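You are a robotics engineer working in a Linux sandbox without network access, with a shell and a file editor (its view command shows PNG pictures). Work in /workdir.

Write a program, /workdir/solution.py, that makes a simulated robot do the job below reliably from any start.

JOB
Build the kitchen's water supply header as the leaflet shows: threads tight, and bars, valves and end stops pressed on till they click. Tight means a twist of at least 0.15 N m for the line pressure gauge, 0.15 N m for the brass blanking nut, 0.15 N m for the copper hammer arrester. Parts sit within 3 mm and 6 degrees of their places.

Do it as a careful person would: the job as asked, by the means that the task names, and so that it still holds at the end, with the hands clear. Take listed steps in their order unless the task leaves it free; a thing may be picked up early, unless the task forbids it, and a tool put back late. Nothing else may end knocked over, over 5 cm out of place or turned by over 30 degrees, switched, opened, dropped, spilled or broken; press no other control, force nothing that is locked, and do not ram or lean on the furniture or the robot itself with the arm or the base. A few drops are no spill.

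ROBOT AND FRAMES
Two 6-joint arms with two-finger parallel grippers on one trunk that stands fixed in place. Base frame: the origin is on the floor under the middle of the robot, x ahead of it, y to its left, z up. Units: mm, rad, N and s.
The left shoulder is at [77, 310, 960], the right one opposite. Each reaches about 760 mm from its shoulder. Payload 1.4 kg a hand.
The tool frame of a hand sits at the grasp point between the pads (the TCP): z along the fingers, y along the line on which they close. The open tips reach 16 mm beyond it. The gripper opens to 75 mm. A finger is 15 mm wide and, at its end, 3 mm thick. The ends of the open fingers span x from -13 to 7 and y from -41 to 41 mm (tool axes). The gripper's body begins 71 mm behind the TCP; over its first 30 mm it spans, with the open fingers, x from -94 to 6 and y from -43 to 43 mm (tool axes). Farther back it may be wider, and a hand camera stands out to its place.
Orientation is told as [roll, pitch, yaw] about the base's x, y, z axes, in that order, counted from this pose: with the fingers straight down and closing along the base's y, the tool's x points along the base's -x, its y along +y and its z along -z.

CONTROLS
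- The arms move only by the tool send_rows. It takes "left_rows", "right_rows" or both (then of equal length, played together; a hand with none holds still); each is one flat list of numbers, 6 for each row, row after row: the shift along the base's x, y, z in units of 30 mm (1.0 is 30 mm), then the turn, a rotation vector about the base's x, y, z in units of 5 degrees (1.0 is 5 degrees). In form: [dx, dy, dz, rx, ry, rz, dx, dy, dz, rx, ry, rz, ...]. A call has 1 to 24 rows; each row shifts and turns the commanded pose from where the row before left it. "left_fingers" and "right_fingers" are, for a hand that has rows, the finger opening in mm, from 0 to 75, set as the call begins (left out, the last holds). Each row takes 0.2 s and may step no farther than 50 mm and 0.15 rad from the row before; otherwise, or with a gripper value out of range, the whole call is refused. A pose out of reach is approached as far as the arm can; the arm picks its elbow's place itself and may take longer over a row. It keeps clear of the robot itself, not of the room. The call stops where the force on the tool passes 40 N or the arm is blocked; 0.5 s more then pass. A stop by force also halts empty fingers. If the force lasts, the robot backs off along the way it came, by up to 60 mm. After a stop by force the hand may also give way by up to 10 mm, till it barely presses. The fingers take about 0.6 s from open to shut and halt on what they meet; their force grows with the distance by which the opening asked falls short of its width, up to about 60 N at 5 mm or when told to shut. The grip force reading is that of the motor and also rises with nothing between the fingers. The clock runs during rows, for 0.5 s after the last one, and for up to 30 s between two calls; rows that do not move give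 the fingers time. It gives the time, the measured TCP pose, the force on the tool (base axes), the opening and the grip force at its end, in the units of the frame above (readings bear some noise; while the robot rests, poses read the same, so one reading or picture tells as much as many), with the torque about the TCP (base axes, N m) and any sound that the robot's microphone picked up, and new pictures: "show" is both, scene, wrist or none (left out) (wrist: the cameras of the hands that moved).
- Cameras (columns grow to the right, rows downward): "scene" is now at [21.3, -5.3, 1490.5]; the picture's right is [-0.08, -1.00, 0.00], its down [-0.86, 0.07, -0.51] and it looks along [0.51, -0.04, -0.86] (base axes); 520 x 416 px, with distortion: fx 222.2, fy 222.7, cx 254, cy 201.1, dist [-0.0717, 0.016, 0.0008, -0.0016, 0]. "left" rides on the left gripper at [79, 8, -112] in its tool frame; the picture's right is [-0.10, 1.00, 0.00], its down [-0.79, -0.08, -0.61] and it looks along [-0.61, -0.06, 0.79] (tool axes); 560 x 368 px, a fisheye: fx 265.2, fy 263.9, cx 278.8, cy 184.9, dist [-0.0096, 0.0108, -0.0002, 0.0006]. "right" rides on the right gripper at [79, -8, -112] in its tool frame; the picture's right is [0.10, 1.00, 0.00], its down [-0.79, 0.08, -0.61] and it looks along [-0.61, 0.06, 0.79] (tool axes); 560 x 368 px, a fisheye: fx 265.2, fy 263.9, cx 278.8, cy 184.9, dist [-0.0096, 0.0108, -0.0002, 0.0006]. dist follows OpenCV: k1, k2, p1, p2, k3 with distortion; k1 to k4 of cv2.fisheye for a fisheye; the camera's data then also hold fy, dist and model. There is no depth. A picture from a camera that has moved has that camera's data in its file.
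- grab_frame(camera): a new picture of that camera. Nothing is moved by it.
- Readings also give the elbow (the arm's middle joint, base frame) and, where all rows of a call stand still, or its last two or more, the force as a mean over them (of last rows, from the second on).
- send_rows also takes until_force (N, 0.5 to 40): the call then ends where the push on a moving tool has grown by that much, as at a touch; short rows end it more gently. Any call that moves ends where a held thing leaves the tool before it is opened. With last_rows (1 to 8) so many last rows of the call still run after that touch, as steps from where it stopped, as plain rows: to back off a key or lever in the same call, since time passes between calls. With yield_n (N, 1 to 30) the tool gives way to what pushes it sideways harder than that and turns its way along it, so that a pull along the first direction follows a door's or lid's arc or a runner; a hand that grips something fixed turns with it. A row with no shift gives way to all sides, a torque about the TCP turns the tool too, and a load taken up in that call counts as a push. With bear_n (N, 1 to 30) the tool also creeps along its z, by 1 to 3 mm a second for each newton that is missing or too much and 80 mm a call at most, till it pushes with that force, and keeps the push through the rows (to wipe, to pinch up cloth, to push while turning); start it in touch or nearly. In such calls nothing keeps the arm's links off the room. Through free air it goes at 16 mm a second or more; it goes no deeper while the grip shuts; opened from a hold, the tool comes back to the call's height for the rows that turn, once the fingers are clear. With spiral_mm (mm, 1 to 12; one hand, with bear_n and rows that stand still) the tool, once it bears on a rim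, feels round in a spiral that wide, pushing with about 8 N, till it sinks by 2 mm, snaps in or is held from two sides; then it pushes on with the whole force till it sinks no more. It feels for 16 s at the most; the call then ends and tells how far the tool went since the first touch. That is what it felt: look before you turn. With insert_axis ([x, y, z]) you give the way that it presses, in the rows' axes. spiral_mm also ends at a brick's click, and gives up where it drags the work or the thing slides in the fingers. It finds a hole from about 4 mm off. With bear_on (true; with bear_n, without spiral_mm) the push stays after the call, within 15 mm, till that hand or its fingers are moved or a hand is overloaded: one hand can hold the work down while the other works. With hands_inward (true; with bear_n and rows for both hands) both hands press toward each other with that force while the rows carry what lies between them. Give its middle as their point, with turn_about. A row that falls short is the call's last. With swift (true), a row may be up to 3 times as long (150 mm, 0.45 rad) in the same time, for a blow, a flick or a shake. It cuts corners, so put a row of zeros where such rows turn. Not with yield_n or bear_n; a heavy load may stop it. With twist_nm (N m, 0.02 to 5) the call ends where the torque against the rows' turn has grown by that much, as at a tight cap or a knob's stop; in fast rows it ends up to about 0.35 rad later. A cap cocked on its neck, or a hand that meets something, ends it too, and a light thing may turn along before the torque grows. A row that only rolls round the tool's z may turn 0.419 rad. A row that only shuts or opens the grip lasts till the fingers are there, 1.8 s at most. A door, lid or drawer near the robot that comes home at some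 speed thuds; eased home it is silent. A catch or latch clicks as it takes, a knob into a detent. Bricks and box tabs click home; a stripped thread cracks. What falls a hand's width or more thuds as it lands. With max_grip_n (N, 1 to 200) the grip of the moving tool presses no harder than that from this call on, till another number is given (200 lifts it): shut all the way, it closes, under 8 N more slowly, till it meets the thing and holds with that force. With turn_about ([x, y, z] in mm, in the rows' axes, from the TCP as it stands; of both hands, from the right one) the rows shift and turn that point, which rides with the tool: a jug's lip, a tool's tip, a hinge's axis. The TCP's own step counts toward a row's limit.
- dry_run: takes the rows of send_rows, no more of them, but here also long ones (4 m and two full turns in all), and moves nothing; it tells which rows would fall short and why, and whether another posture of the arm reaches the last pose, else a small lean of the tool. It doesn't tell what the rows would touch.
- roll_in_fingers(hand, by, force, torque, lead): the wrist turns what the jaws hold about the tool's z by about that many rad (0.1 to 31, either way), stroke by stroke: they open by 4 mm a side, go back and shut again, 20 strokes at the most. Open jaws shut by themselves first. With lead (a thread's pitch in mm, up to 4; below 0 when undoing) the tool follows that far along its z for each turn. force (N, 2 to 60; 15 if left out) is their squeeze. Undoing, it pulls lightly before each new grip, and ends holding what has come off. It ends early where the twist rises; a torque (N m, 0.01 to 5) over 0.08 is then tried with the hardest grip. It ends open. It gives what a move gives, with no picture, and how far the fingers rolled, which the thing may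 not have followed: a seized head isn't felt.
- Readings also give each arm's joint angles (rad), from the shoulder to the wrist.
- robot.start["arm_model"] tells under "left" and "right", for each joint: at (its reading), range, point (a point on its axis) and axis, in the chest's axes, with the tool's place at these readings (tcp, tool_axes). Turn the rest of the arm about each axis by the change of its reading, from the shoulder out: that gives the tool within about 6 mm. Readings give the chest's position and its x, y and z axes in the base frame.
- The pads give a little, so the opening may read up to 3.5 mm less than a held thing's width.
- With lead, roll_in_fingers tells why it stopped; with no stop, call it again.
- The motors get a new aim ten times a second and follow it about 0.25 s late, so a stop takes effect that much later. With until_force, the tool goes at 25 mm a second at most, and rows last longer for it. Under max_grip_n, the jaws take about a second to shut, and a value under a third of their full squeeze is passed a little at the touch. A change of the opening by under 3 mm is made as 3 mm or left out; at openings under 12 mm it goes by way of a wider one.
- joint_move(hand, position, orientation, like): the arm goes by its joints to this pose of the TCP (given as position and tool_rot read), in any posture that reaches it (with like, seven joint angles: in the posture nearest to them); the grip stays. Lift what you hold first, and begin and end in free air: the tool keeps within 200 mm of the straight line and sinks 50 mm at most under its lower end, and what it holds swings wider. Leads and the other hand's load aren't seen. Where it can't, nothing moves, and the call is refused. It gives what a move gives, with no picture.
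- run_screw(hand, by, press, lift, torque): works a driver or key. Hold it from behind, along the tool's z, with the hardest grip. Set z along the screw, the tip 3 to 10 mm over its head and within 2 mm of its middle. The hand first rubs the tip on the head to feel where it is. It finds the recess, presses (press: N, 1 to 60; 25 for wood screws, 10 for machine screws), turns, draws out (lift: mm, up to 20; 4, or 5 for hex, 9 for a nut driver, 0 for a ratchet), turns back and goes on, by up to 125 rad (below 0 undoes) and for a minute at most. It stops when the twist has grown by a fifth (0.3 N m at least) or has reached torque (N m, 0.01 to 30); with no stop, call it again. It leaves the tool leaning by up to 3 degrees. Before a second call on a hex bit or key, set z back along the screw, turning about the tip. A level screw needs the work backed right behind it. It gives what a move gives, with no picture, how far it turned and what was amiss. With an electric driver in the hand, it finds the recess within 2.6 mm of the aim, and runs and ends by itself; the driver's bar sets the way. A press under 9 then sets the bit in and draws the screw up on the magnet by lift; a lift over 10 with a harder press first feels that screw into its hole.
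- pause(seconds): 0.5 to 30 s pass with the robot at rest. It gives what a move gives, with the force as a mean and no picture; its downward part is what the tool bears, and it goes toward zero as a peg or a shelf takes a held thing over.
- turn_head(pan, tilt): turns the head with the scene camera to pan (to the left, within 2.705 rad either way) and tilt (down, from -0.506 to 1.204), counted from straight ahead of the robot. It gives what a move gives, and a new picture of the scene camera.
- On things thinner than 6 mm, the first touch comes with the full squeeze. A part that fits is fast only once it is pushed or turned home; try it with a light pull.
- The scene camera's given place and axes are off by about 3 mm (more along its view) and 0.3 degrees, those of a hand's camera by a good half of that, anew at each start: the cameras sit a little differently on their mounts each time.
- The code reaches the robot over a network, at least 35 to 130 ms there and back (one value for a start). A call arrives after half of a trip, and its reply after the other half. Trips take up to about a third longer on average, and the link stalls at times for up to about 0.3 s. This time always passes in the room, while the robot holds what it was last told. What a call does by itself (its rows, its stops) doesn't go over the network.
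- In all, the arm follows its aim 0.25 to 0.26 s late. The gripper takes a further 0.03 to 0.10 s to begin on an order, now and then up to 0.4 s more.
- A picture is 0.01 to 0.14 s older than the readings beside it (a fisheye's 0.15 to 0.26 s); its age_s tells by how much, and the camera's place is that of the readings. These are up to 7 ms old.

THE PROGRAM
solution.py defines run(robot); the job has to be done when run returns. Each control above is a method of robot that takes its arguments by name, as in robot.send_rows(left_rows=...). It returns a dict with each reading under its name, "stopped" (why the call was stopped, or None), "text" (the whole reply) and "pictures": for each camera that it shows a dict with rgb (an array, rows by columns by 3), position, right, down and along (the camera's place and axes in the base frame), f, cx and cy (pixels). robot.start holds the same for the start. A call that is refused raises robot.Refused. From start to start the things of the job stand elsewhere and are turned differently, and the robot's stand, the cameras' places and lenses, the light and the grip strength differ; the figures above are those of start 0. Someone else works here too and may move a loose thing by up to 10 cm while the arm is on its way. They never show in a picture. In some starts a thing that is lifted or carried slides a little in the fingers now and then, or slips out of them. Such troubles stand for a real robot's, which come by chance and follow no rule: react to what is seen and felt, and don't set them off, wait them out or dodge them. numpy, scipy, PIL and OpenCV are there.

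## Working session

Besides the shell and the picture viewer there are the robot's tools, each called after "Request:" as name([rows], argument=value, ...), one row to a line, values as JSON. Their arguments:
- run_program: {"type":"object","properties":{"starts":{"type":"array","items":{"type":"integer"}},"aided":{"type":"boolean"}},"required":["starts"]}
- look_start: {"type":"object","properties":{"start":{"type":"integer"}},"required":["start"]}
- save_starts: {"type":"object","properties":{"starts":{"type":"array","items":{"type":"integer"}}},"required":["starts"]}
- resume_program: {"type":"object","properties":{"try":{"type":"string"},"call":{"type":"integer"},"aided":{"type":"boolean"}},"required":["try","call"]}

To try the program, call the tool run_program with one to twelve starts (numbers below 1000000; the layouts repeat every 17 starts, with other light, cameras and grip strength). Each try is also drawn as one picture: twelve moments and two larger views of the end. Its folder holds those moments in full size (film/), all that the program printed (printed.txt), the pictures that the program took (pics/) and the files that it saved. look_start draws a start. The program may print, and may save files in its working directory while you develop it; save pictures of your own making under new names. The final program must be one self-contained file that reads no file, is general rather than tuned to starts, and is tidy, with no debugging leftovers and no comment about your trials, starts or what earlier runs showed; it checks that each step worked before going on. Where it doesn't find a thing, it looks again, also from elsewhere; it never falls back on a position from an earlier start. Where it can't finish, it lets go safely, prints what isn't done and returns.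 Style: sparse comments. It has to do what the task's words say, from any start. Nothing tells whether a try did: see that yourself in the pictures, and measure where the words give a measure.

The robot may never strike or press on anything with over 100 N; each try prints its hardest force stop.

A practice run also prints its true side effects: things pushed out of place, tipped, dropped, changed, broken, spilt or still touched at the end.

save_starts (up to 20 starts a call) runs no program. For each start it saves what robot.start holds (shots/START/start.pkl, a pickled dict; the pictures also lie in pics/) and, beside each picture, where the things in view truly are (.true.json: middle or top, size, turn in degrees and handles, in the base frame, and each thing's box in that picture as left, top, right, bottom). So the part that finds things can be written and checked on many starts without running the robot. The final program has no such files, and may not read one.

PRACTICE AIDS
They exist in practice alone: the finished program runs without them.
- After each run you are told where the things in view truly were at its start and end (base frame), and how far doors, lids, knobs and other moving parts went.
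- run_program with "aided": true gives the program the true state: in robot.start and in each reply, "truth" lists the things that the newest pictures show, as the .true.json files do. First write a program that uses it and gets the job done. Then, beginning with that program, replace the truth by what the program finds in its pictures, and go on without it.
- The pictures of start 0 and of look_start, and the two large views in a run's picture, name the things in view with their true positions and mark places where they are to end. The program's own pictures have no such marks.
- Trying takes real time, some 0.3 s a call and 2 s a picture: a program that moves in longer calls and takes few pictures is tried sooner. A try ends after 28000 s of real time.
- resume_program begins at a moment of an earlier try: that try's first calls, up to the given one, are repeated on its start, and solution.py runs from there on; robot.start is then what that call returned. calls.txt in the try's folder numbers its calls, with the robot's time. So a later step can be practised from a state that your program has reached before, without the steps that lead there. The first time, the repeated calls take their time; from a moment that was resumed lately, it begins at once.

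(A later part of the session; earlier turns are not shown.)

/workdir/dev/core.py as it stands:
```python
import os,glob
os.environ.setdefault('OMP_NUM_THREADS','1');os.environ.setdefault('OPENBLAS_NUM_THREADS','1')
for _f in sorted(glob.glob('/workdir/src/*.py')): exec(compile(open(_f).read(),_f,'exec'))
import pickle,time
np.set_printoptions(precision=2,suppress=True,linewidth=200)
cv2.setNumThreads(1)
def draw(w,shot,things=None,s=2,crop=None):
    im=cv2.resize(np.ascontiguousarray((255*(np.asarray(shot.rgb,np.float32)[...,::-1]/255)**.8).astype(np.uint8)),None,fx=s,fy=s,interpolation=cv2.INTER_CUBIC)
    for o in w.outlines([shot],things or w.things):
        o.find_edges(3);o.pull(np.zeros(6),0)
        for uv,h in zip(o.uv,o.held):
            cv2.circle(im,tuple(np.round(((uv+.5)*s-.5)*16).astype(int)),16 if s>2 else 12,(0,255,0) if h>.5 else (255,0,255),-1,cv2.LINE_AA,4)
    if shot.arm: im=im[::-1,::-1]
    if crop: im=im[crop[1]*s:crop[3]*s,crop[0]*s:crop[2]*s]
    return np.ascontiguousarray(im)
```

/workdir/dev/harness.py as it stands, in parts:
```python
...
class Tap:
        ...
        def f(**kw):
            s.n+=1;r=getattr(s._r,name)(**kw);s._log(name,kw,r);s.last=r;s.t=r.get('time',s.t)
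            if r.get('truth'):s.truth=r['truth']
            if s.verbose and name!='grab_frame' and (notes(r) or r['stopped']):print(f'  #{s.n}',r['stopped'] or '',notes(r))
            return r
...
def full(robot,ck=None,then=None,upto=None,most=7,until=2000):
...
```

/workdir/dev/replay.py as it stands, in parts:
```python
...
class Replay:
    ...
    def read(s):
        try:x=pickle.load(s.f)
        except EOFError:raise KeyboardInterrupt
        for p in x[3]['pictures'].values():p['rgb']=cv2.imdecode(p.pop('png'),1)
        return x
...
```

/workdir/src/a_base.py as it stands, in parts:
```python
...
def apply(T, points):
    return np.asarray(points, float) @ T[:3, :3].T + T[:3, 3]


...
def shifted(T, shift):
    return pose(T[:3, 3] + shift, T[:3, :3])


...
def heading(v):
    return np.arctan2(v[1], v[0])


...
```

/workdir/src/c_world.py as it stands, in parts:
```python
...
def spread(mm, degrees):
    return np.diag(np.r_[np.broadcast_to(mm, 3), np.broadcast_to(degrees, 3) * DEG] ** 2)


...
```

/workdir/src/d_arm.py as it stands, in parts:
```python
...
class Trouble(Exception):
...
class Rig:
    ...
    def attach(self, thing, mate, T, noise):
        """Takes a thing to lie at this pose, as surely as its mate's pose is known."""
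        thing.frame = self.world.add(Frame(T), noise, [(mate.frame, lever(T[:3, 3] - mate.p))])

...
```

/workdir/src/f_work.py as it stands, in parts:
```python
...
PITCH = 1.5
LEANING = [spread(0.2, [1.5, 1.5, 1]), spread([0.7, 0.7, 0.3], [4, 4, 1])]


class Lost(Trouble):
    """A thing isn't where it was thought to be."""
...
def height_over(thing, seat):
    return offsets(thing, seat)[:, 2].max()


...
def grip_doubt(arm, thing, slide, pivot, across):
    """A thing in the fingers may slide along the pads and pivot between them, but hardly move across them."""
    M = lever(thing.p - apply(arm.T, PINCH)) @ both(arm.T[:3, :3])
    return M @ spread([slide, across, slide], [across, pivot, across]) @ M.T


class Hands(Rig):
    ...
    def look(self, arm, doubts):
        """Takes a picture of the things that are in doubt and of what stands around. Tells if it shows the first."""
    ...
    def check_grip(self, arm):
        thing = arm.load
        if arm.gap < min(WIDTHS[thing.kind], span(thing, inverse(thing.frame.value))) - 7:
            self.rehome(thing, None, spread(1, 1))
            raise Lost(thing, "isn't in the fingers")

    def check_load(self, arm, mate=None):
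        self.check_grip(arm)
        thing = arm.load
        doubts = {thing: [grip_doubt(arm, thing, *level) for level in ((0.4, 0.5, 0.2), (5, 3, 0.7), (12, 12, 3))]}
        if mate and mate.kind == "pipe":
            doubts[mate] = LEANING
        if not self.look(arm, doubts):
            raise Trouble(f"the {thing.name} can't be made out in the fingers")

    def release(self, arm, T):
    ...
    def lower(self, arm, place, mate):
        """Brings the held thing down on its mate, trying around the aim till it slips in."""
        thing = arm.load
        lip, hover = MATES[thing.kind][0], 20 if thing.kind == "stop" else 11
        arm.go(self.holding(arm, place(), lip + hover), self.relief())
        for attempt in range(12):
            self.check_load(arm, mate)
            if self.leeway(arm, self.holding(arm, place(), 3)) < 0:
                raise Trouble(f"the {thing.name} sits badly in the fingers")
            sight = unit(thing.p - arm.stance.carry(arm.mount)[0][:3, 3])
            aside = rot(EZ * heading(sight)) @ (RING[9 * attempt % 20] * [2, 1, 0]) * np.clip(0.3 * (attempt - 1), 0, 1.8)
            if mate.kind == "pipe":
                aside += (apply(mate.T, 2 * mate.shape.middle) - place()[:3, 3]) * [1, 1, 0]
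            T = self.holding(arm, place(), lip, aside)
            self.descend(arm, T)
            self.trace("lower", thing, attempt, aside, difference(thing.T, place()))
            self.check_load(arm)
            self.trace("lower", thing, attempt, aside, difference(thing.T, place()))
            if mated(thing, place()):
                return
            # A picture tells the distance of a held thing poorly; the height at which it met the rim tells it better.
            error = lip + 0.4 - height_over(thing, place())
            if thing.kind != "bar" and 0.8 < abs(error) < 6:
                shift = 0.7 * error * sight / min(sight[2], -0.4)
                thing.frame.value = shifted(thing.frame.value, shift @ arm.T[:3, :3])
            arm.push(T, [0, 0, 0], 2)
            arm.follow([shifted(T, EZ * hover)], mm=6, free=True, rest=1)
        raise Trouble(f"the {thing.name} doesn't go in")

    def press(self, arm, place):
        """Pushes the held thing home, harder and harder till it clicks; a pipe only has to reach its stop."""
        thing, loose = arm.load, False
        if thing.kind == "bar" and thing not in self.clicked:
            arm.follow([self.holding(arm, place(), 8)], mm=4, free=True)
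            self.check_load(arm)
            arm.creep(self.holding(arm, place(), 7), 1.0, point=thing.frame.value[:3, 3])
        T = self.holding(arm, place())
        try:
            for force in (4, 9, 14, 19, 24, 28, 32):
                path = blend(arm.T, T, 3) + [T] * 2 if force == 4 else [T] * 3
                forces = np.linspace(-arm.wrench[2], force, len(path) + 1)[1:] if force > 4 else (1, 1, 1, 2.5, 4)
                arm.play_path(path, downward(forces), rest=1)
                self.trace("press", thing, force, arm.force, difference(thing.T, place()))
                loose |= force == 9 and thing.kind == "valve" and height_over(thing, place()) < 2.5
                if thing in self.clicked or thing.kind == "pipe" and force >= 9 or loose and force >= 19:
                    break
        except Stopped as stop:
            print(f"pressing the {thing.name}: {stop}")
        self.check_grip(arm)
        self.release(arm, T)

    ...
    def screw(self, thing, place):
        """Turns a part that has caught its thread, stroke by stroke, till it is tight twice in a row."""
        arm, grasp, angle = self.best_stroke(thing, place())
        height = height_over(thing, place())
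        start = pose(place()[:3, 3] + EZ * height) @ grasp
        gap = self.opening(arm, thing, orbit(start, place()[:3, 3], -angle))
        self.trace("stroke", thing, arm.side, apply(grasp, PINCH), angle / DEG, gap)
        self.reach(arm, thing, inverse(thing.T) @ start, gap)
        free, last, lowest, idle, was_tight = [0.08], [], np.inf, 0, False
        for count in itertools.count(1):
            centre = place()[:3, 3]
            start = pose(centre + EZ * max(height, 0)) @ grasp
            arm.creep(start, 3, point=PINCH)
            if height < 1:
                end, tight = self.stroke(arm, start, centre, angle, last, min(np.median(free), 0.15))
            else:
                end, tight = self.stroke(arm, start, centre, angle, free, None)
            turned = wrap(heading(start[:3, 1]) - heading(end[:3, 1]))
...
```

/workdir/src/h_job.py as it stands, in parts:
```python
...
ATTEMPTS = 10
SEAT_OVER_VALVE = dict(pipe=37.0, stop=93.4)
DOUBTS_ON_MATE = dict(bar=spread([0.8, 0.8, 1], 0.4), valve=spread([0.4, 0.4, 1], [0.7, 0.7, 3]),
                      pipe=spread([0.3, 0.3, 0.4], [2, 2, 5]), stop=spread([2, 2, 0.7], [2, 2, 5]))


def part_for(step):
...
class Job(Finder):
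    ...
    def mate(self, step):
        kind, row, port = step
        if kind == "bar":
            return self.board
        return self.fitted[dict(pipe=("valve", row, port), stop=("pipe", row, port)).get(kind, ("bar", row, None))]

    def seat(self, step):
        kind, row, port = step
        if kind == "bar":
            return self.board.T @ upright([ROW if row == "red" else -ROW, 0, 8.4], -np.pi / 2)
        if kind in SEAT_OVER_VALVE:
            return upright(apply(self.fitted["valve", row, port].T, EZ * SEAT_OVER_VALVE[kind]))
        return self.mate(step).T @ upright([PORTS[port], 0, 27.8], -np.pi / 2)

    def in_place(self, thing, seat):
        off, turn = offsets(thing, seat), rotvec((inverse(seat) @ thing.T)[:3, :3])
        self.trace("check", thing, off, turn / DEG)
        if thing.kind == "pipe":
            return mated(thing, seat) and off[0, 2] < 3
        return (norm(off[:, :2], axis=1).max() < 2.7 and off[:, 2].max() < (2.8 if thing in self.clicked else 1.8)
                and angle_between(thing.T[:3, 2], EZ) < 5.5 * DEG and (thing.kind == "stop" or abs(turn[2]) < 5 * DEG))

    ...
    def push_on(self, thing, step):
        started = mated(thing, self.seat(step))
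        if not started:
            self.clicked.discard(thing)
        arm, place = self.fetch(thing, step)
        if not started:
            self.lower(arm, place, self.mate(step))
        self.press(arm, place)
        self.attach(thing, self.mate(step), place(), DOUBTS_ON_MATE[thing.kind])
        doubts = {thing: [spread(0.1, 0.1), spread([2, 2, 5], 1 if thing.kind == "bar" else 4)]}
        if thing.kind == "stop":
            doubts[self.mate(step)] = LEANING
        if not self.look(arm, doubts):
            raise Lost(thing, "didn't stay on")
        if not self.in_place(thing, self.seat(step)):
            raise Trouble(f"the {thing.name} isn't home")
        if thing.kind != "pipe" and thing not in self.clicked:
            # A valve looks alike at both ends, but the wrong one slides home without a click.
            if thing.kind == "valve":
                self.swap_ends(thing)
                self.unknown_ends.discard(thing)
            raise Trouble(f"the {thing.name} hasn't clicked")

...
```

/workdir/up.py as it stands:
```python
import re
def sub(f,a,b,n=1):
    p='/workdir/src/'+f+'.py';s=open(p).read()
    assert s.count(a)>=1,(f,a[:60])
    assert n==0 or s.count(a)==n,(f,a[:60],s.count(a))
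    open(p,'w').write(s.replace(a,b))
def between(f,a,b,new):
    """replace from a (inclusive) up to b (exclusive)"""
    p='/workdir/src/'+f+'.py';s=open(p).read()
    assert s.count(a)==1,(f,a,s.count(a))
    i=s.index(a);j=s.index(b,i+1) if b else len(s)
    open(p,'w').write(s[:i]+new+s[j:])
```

```bash
cd /workdir; python3 - <<'E'
from up import *
sub('f_work','''LEANING = [spread(0.2, [1.5, 1.5, 1]), spread([0.7, 0.7, 0.3], [4, 4, 1])]
''','''SEAT_OVER_VALVE = dict(pipe=37.0, stop=93.4)
# Where to try around the aim: along the line of sight, which a picture tells least well, and across it.
FEELERS = ((0, 0), (0, 0), (-1.4, 0), (1.4, 0), (-2.8, 0), (2.8, 0), (-0.7, 1.2), (-0.7, -1.2),
           (-4.2, 0), (4.2, 0), (1.4, 1.2), (1.4, -1.2), (-2.6, 1.1), (-2.6, -1.1))
''')
sub('h_job','''SEAT_OVER_VALVE = dict(pipe=37.0, stop=93.4)
''','')
sub('f_work','''    def check_load(self, arm, mate=None):
        self.check_grip(arm)
        thing = arm.load
        doubts = {thing: [grip_doubt(arm, thing, *level) for level in ((0.4, 0.5, 0.2), (5, 3, 0.7), (12, 12, 3))]}
        if mate and mate.kind == "pipe":
            doubts[mate] = LEANING
        if not self.look(arm, doubts):
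            raise Trouble(f"the {thing.name} can't be made out in the fingers")
''','''    def check_load(self, arm, others=()):
        self.check_grip(arm)
        thing = arm.load
        doubts = [grip_doubt(arm, thing, *level) for level in ((0.4, 0.5, 0.2), (5, 3, 0.7), (12, 12, 3))]
        if not self.look(arm, {thing: doubts, **dict(others)}):
            raise Trouble(f"the {thing.name} can't be made out in the fingers")

    def leaning(self, mate, seat):
        """The doubts about a pipe under an end stop's seat. Its lean is judged afresh at each look."""
        if mate.kind != "pipe":
            return {}
        foot = shifted(seat, EZ * (SEAT_OVER_VALVE["pipe"] - SEAT_OVER_VALVE["stop"]))
        self.attach(mate, self.board, foot, spread(0.3, 0.1))
        return {mate: [spread(0.1, [1.5, 1.5, 1]), spread(0.3, [4, 4, 1])]}
''')
sub('f_work','''        for attempt in range(12):
            self.check_load(arm, mate)
''','''        for attempt, (along, across) in enumerate(FEELERS):
            self.check_load(arm, self.leaning(mate, place()))
''')
sub('f_work','''            aside = rot(EZ * heading(sight)) @ (RING[9 * attempt % 20] * [2, 1, 0]) * np.clip(0.3 * (attempt - 1), 0, 1.8)
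            if mate.kind == "pipe":
                aside += (apply(mate.T, 2 * mate.shape.middle) - place()[:3, 3]) * [1, 1, 0]
''','''            ahead, sideways, _ = rot(EZ * heading(sight)).T
            if mate.kind == "pipe":
                across += (apply(mate.T, 2 * mate.shape.middle) - place()[:3, 3]) @ sideways
            aside = along * ahead + across * sideways
''')
sub('f_work','''                loose |= force == 9 and thing.kind == "valve" and height_over(thing, place()) < 2.5
                if thing in self.clicked or thing.kind == "pipe" and force >= 9 or loose and force >= 19:
                    break
''','''                height = height_over(thing, place())
                loose |= force == 9 and thing.kind == "valve" and height < 2.5
                if thing in self.clicked or thing.kind == "pipe" and force >= 9 or loose and force >= 19:
                    break
                if height < -10:
                    raise Trouble(f"the {thing.name} has missed its seat")
''')
sub('h_job','''        doubts = {thing: [spread(0.1, 0.1), spread([2, 2, 5], 1 if thing.kind == "bar" else 4)]}
        if thing.kind == "stop":
            doubts[self.mate(step)] = LEANING
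        if not self.look(arm, doubts):
            raise Lost(thing, "didn't stay on")
        if not self.in_place(thing, self.seat(step)):
            raise Trouble(f"the {thing.name} isn't home")
''','''        doubts = [spread(0.1, 0.1), spread([2, 2, 5], 1 if thing.kind in ("bar", "pipe") else 4)]
        if not self.look(arm, {thing: doubts, **self.leaning(self.mate(step), place())}):
            raise Lost(thing, "didn't stay on")
        if not self.in_place(thing, self.seat(step)):
            raise Trouble(f"the {thing.name} isn't home")
        if thing.kind == "pipe":
            self.attach(thing, self.mate(step), place(), DOUBTS_ON_MATE["pipe"])
''')
sub('h_job','pipe=spread([0.3, 0.3, 0.4], [2, 2, 5])','pipe=spread([0.3, 0.3, 0.4], [0.6, 0.6, 5])')
E
grep -n "LEANING" src/*; cd dev; timeout 500 python3 mock.py 025_start74/ck_stock.pkl | tail -5 | cut -c1-200; cat mock.py | head -60
```

```text
  #861 t=1374.29999999999 press stop 4 [0. 0. 0.] [-0.6 -0.9  2.8 -0.2 -0.2 -0.2]
  #862 t=1375.69999999999 press stop 9 [0. 0. 0.] [ 0.4  0.1 -3.6  0.3  0.3  0.1]
  #863 t=1377.0999999999901 press stop 14 [0. 0. 0.] [ 0.   0.4  2.8 -0.2 -0.2 -0. ]
  #867 t=1381.99999999999 bearings left 0 0 1002
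  #867 t=1381.99999999999 check stop [0. 0. 0.] [ 0.   0.  50.1]
"""Smoke test: a robot that follows its aim exactly, pictures that always agree."""
from harness import *
class Mock:
    class Refused(Exception):pass
    def __init__(s,job):s.job=job;s.n=0;s.t=0;s.aim={a:a.aim for a in job.arms};s.gap={a:a.gap for a in job.arms}
    def send_rows(s,**k):
        s.n+=1;r=dict(text='',stopped=None)
        for a in s.job.arms:
            if a.side+'_rows' in k:
                rows=np.reshape(k[a.side+'_rows'],(-1,6));assert 0<len(rows)<=24;s.t+=.2*len(rows)+.6
                for x in rows*np.r_[[30]*3,[5*DEG]*3]:s.aim[a]=nudged(s.aim[a],x)
                if a.side+'_fingers' in k:s.gap[a]=k[a.side+'_fingers'] or WIDTHS[min(job.parts,key=lambda t:norm(apply(t.T,t.shape.middle)-a.T[:3,3])).kind]
                if a.wrench[2]<-13 and a.load and a.load.kind!='pipe':r['text']='heard: snap'
                T=s.aim[a]
                if a.wrench[2]<0 and a.wrench[2]>=-4.5 and a.load and a.load.kind=='bar':T=s.aim[a]
                r.update({a.side+'_position':T[:3,3],a.side+'_tool_rot':Rotation.from_matrix(T[:3,:3]@FINGERS_DOWN).as_euler('xyz'),a.side+'_finger_gap':s.gap[a],a.side+'_wrist_force':np.zeros(3),a.side+'_ft_torque':[0,0,.6]})
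        return r
job=hands(sys.argv[1]);job.robot=Mock(job);job.parts=[t for t in job.world.things if t.kind not in FLATS];job.fitted={}
blank=readlog('/workdir/runs/025_start67')[0][3]['pictures']
def shoot(s,arm):
    s.robot.n+=1;s.robot.t+=1.1;return Shot({**blank[arm.side],'rgb':np.zeros((368,560,3),np.uint8)},arm.mount,arm,{a:a.stance for a in s.arms})
Job.shoot=shoot;sp=Job.spot
Job.spot=lambda s,*a:sp(s,*a) or True
Hands.shown=lambda *a:None
tr=Hands.trace
Hands.trace=lambda s,tag,*a:None if tag in('save','turn') else tr(s,tag,*a)
ip=Job.in_place;Job.in_place=lambda s,*a:ip(s,*a) or True
tq=Arm.torques;Arm.torques=lambda s,J,T,w:0*tq(s,J,T,0*w);Arm.SAG=Arm.SAG*0
de=Job.descend;cnt=[0]
def descend(s,arm,T):
    cnt[0]+=1;de(s,arm,shifted(T,-EZ*(7 if cnt[0]%3 else -1)))
Job.descend=descend
job.build()
```

```bash
cd /workdir; grep -H "checkpoint 09" runs/031_start{125,128,131,133}/log.txt; cat > solution.py <<'E'
import sys,glob,re; sys.path.insert(0,'/workdir/dev')
from harness import *
def run(robot):
    c=[(abs(float(m[2])-robot.start['time']),f.split('/')[-2]+f'/ck_{m[1]}.pkl') for f in glob.glob('/workdir/runs/031_*/log.txt') for m in re.finditer(r'checkpoint (\w+) at call \d+ t=(\S+)',open(f).read())]
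    print(min(c));full(robot,ck=min(c)[1],most=3,until=2600)
E
sed -n 680,684p runs/031_start125/calls.txt | cut -c1-150
```

```text
runs/031_start125/log.txt:== checkpoint 09 at call 682 t=1272.3 cpu 122
runs/031_start128/log.txt:== checkpoint 09 at call 704 t=1242.4 cpu 103
runs/031_start131/log.txt:== checkpoint 09 at call 757 t=1415.8 cpu 154
runs/031_start133/log.txt:== checkpoint 09 at call 848 t=1455.1 cpu 153
680 1269.4 s send_rows
681 1269.5 s grab_frame
682 1272.3 s send_rows
683 1277.0 s send_rows
684 1282.7 s send_rows
```

Request:
resume_program(try="031_start125", call=682, aided=true)

```text
start 125: the program ran to its end; ended at 1775 s after 327 calls; force stops 0; side effects: none; picture: runs/032_start125/film.png
truly, at the start (base frame, mm): red test pipe middle [412.0, -253.0, 787.0], turned -94.0 degrees; red test pipe middle [579.0, -264.0, 787.0], turned -94.0 degrees; blue test pipe middle [468.0, -256.0, 787.0], turned -94.0 degrees; blue test pipe middle [635.0, -268.0, 787.0], turned -94.0 degrees; blue test pipe middle [524.0, -260.0, 787.0], turned -94.0 degrees; red header bar middle [524.0, 406.0, 773.0], turned -6.0 degrees; red push-fit valve middle [357.0, -318.0, 754.0], turned 144.0 degrees; brass end stop middle [399.0, 276.0, 763.0], turned -96.0 degrees; red push-fit valve middle [575.0, -336.0, 779.0], turned -4.0 degrees; brass end stop middle [566.0, 259.0, 763.0], turned -96.0 degrees; blue header bar middle [531.0, -436.0, 771.0], turned 19.0 degrees; blue push-fit valve middle [463.0, -328.0, 779.0], turned -4.0 degrees; brass end stop middle [455.0, 270.0, 763.0], turned -96.0 degrees; blue push-fit valve middle [630.0, -339.0, 779.0], turned -4.0 degrees; brass end stop middle [622.0, 253.0, 763.0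], turned -96.0 degrees; blue push-fit valve middle [519.0, -332.0, 779.0], turned -4.0 degrees
truly, at the end (base frame, mm): red test pipe middle [638.0, 30.0, 868.0], turned -9.0 degrees; red test pipe middle [638.0, 90.0, 868.0], turned -127.0 degrees; blue test pipe middle [538.0, 30.0, 868.0], turned -12.0 degrees; blue test pipe middle [538.0, 90.0, 868.0], turned -72.0 degrees; blue test pipe middle [538.0, -31.0, 868.0], turned -95.0 degrees; red header bar middle [638.0, 11.0, 789.0], turned -90.0 degrees; red push-fit valve middle [632.0, 89.0, 823.0], turned -88.0 degrees; brass end stop middle [538.0, 90.0, 900.0], turned -45.0 degrees; red push-fit valve middle [632.0, 29.0, 823.0], turned -87.0 degrees; brass end stop middle [638.0, 90.0, 900.0], turned -132.0 degrees; blue header bar middle [538.0, 11.0, 789.0], turned -90.0 degrees; blue push-fit valve middle [532.0, 30.0, 823.0], turned -90.0 degrees; brass end stop middle [538.0, 30.0, 900.0], turned -63.0 degrees; blue push-fit valve middle [532.0, 90.0, 823.0], turned -90.0 degrees; brass end stop middle [638.0, 30.0, 900.0], turned -101.0 degrees; blue push-fit valve middle [532.0, -30.0, 823.0], turned -90.0 degrees
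(0.0, '031_start125/ck_09.pkl')
#703 the red pipe sits badly in the fingers
DONE 20 of 20 t 1774.9 cpu 59 real 1149 MB 210
```

Request:
resume_program(try="031_start128", call=704, aided=true)

```text
start 128: the program ran to its end; ended at 1820 s after 383 calls; force stops 0; side effects: none; picture: runs/033_start128/film.png
truly, at the start (base frame, mm): red test pipe middle [410.0, -193.0, 787.0], turned -95.0 degrees; red test pipe middle [577.0, -208.0, 787.0], turned -95.0 degrees; blue test pipe middle [466.0, -198.0, 787.0], turned -95.0 degrees; blue test pipe middle [633.0, -213.0, 787.0], turned -95.0 degrees; blue test pipe middle [521.0, -203.0, 787.0], turned -95.0 degrees; red header bar middle [522.0, 412.0, 773.0], turned -2.0 degrees; red push-fit valve middle [403.0, -264.0, 779.0], turned -5.0 degrees; brass end stop middle [407.0, 274.0, 763.0], turned -92.0 degrees; red push-fit valve middle [570.0, -280.0, 779.0], turned -5.0 degrees; brass end stop middle [575.0, 269.0, 763.0], turned -92.0 degrees; blue header bar middle [508.0, -340.0, 773.0], turned -5.0 degrees; blue push-fit valve middle [459.0, -270.0, 779.0], turned -5.0 degrees; brass end stop middle [463.0, 272.0, 763.0], turned -92.0 degrees; blue push-fit valve middle [626.0, -285.0, 779.0], turned -5.0 degrees; brass end stop middle [687.0, 263.0, 752.0], turned 94.0 degrees; blue push-fit valve middle [515.0, -275.0, 779.0], turned -5.0 degrees
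truly, at the end (base frame, mm): red test pipe middle [638.0, 80.0, 868.0], turned -35.0 degrees; red test pipe middle [638.0, 140.0, 868.0], turned -68.0 degrees; blue test pipe middle [538.0, 80.0, 868.0], turned -61.0 degrees; blue test pipe middle [538.0, 140.0, 868.0], turned -78.0 degrees; blue test pipe middle [538.0, 20.0, 868.0], turned -103.0 degrees; red header bar middle [638.0, 61.0, 789.0], turned -90.0 degrees; red push-fit valve middle [632.0, 140.0, 823.0], turned -90.0 degrees; brass end stop middle [538.0, 80.0, 900.0], turned -88.0 degrees; red push-fit valve middle [632.0, 80.0, 823.0], turned -90.0 degrees; brass end stop middle [638.0, 79.0, 900.0], turned -110.0 degrees; blue header bar middle [538.0, 61.0, 789.0], turned -90.0 degrees; blue push-fit valve middle [532.0, 20.0, 823.0], turned -90.0 degrees; brass end stop middle [538.0, 20.0, 900.0], turned -73.0 degrees; blue push-fit valve middle [532.0, 140.0, 823.0], turned -90.0 degrees; brass end stop middle [538.0, 140.0, 900.0], turned -168.0 degrees; blue push-fit valve middle [532.0, 80.0, 823.0], turned -90.0 degrees
(0.0, '031_start128/ck_09.pkl')
DONE 20 of 20 t 1819.8 cpu 77 real 1266 MB 215
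```

Request:
resume_program(try="031_start131", call=757, aided=true)

```text
start 131: the program ran to its end; ended at 1778 s after 228 calls; force stops 0; side effects: none; picture: runs/034_start131/film.png
truly, at the start (base frame, mm): red test pipe middle [401.0, -225.0, 787.0], turned -87.0 degrees; red test pipe middle [569.0, -217.0, 787.0], turned -87.0 degrees; blue test pipe middle [457.0, -222.0, 787.0], turned -87.0 degrees; blue test pipe middle [624.0, -214.0, 787.0], turned -87.0 degrees; blue test pipe middle [513.0, -219.0, 787.0], turned -87.0 degrees; red header bar middle [514.0, 393.0, 773.0], turned 1.0 degrees; red push-fit valve middle [367.0, -293.0, 754.0], turned 177.0 degrees; brass end stop middle [407.0, 249.0, 763.0], turned -89.0 degrees; red push-fit valve middle [572.0, -288.0, 779.0], turned 3.0 degrees; brass end stop middle [575.0, 253.0, 763.0], turned -89.0 degrees; blue header bar middle [519.0, -357.0, 773.0], turned 3.0 degrees; blue push-fit valve middle [460.0, -294.0, 779.0], turned 3.0 degrees; brass end stop middle [463.0, 250.0, 763.0], turned -89.0 degrees; blue push-fit valve middle [647.0, -278.0, 763.0], turned -1.0 degrees; brass end stop middle [631.0, 254.0, 763.0], turned -89.0 degrees; blue push-fit valve middle [516.0, -291.0, 779.0], turned 3.0 degrees
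truly, at the end (base frame, mm): red test pipe middle [638.0, 30.0, 868.0], turned -47.0 degrees; red test pipe middle [639.0, 90.0, 868.0], turned -122.0 degrees; blue test pipe middle [538.0, 29.0, 868.0], turned 1.0 degrees; blue test pipe middle [539.0, 90.0, 868.0], turned -63.0 degrees; blue test pipe middle [538.0, -30.0, 868.0], turned -42.0 degrees; red header bar middle [638.0, 11.0, 789.0], turned -90.0 degrees; red push-fit valve middle [632.0, 90.0, 823.0], turned -90.0 degrees; brass end stop middle [539.0, 90.0, 900.0], turned -34.0 degrees; red push-fit valve middle [632.0, 30.0, 823.0], turned -90.0 degrees; brass end stop middle [638.0, 30.0, 900.0], turned -151.0 degrees; blue header bar middle [538.0, 11.0, 789.0], turned -90.0 degrees; blue push-fit valve middle [532.0, 30.0, 823.0], turned -90.0 degrees; brass end stop middle [538.0, 29.0, 900.0], turned -27.0 degrees; blue push-fit valve middle [532.0, 90.0, 823.0], turned -90.0 degrees; brass end stop middle [538.0, -30.0, 900.0], turned -140.0 degrees; blue push-fit valve middle [532.0, -30.0, 823.0], turned -90.0 degrees
(0.0, '031_start131/ck_09.pkl')
DONE 20 of 20 t 1777.9 cpu 42 real 711 MB 213
```

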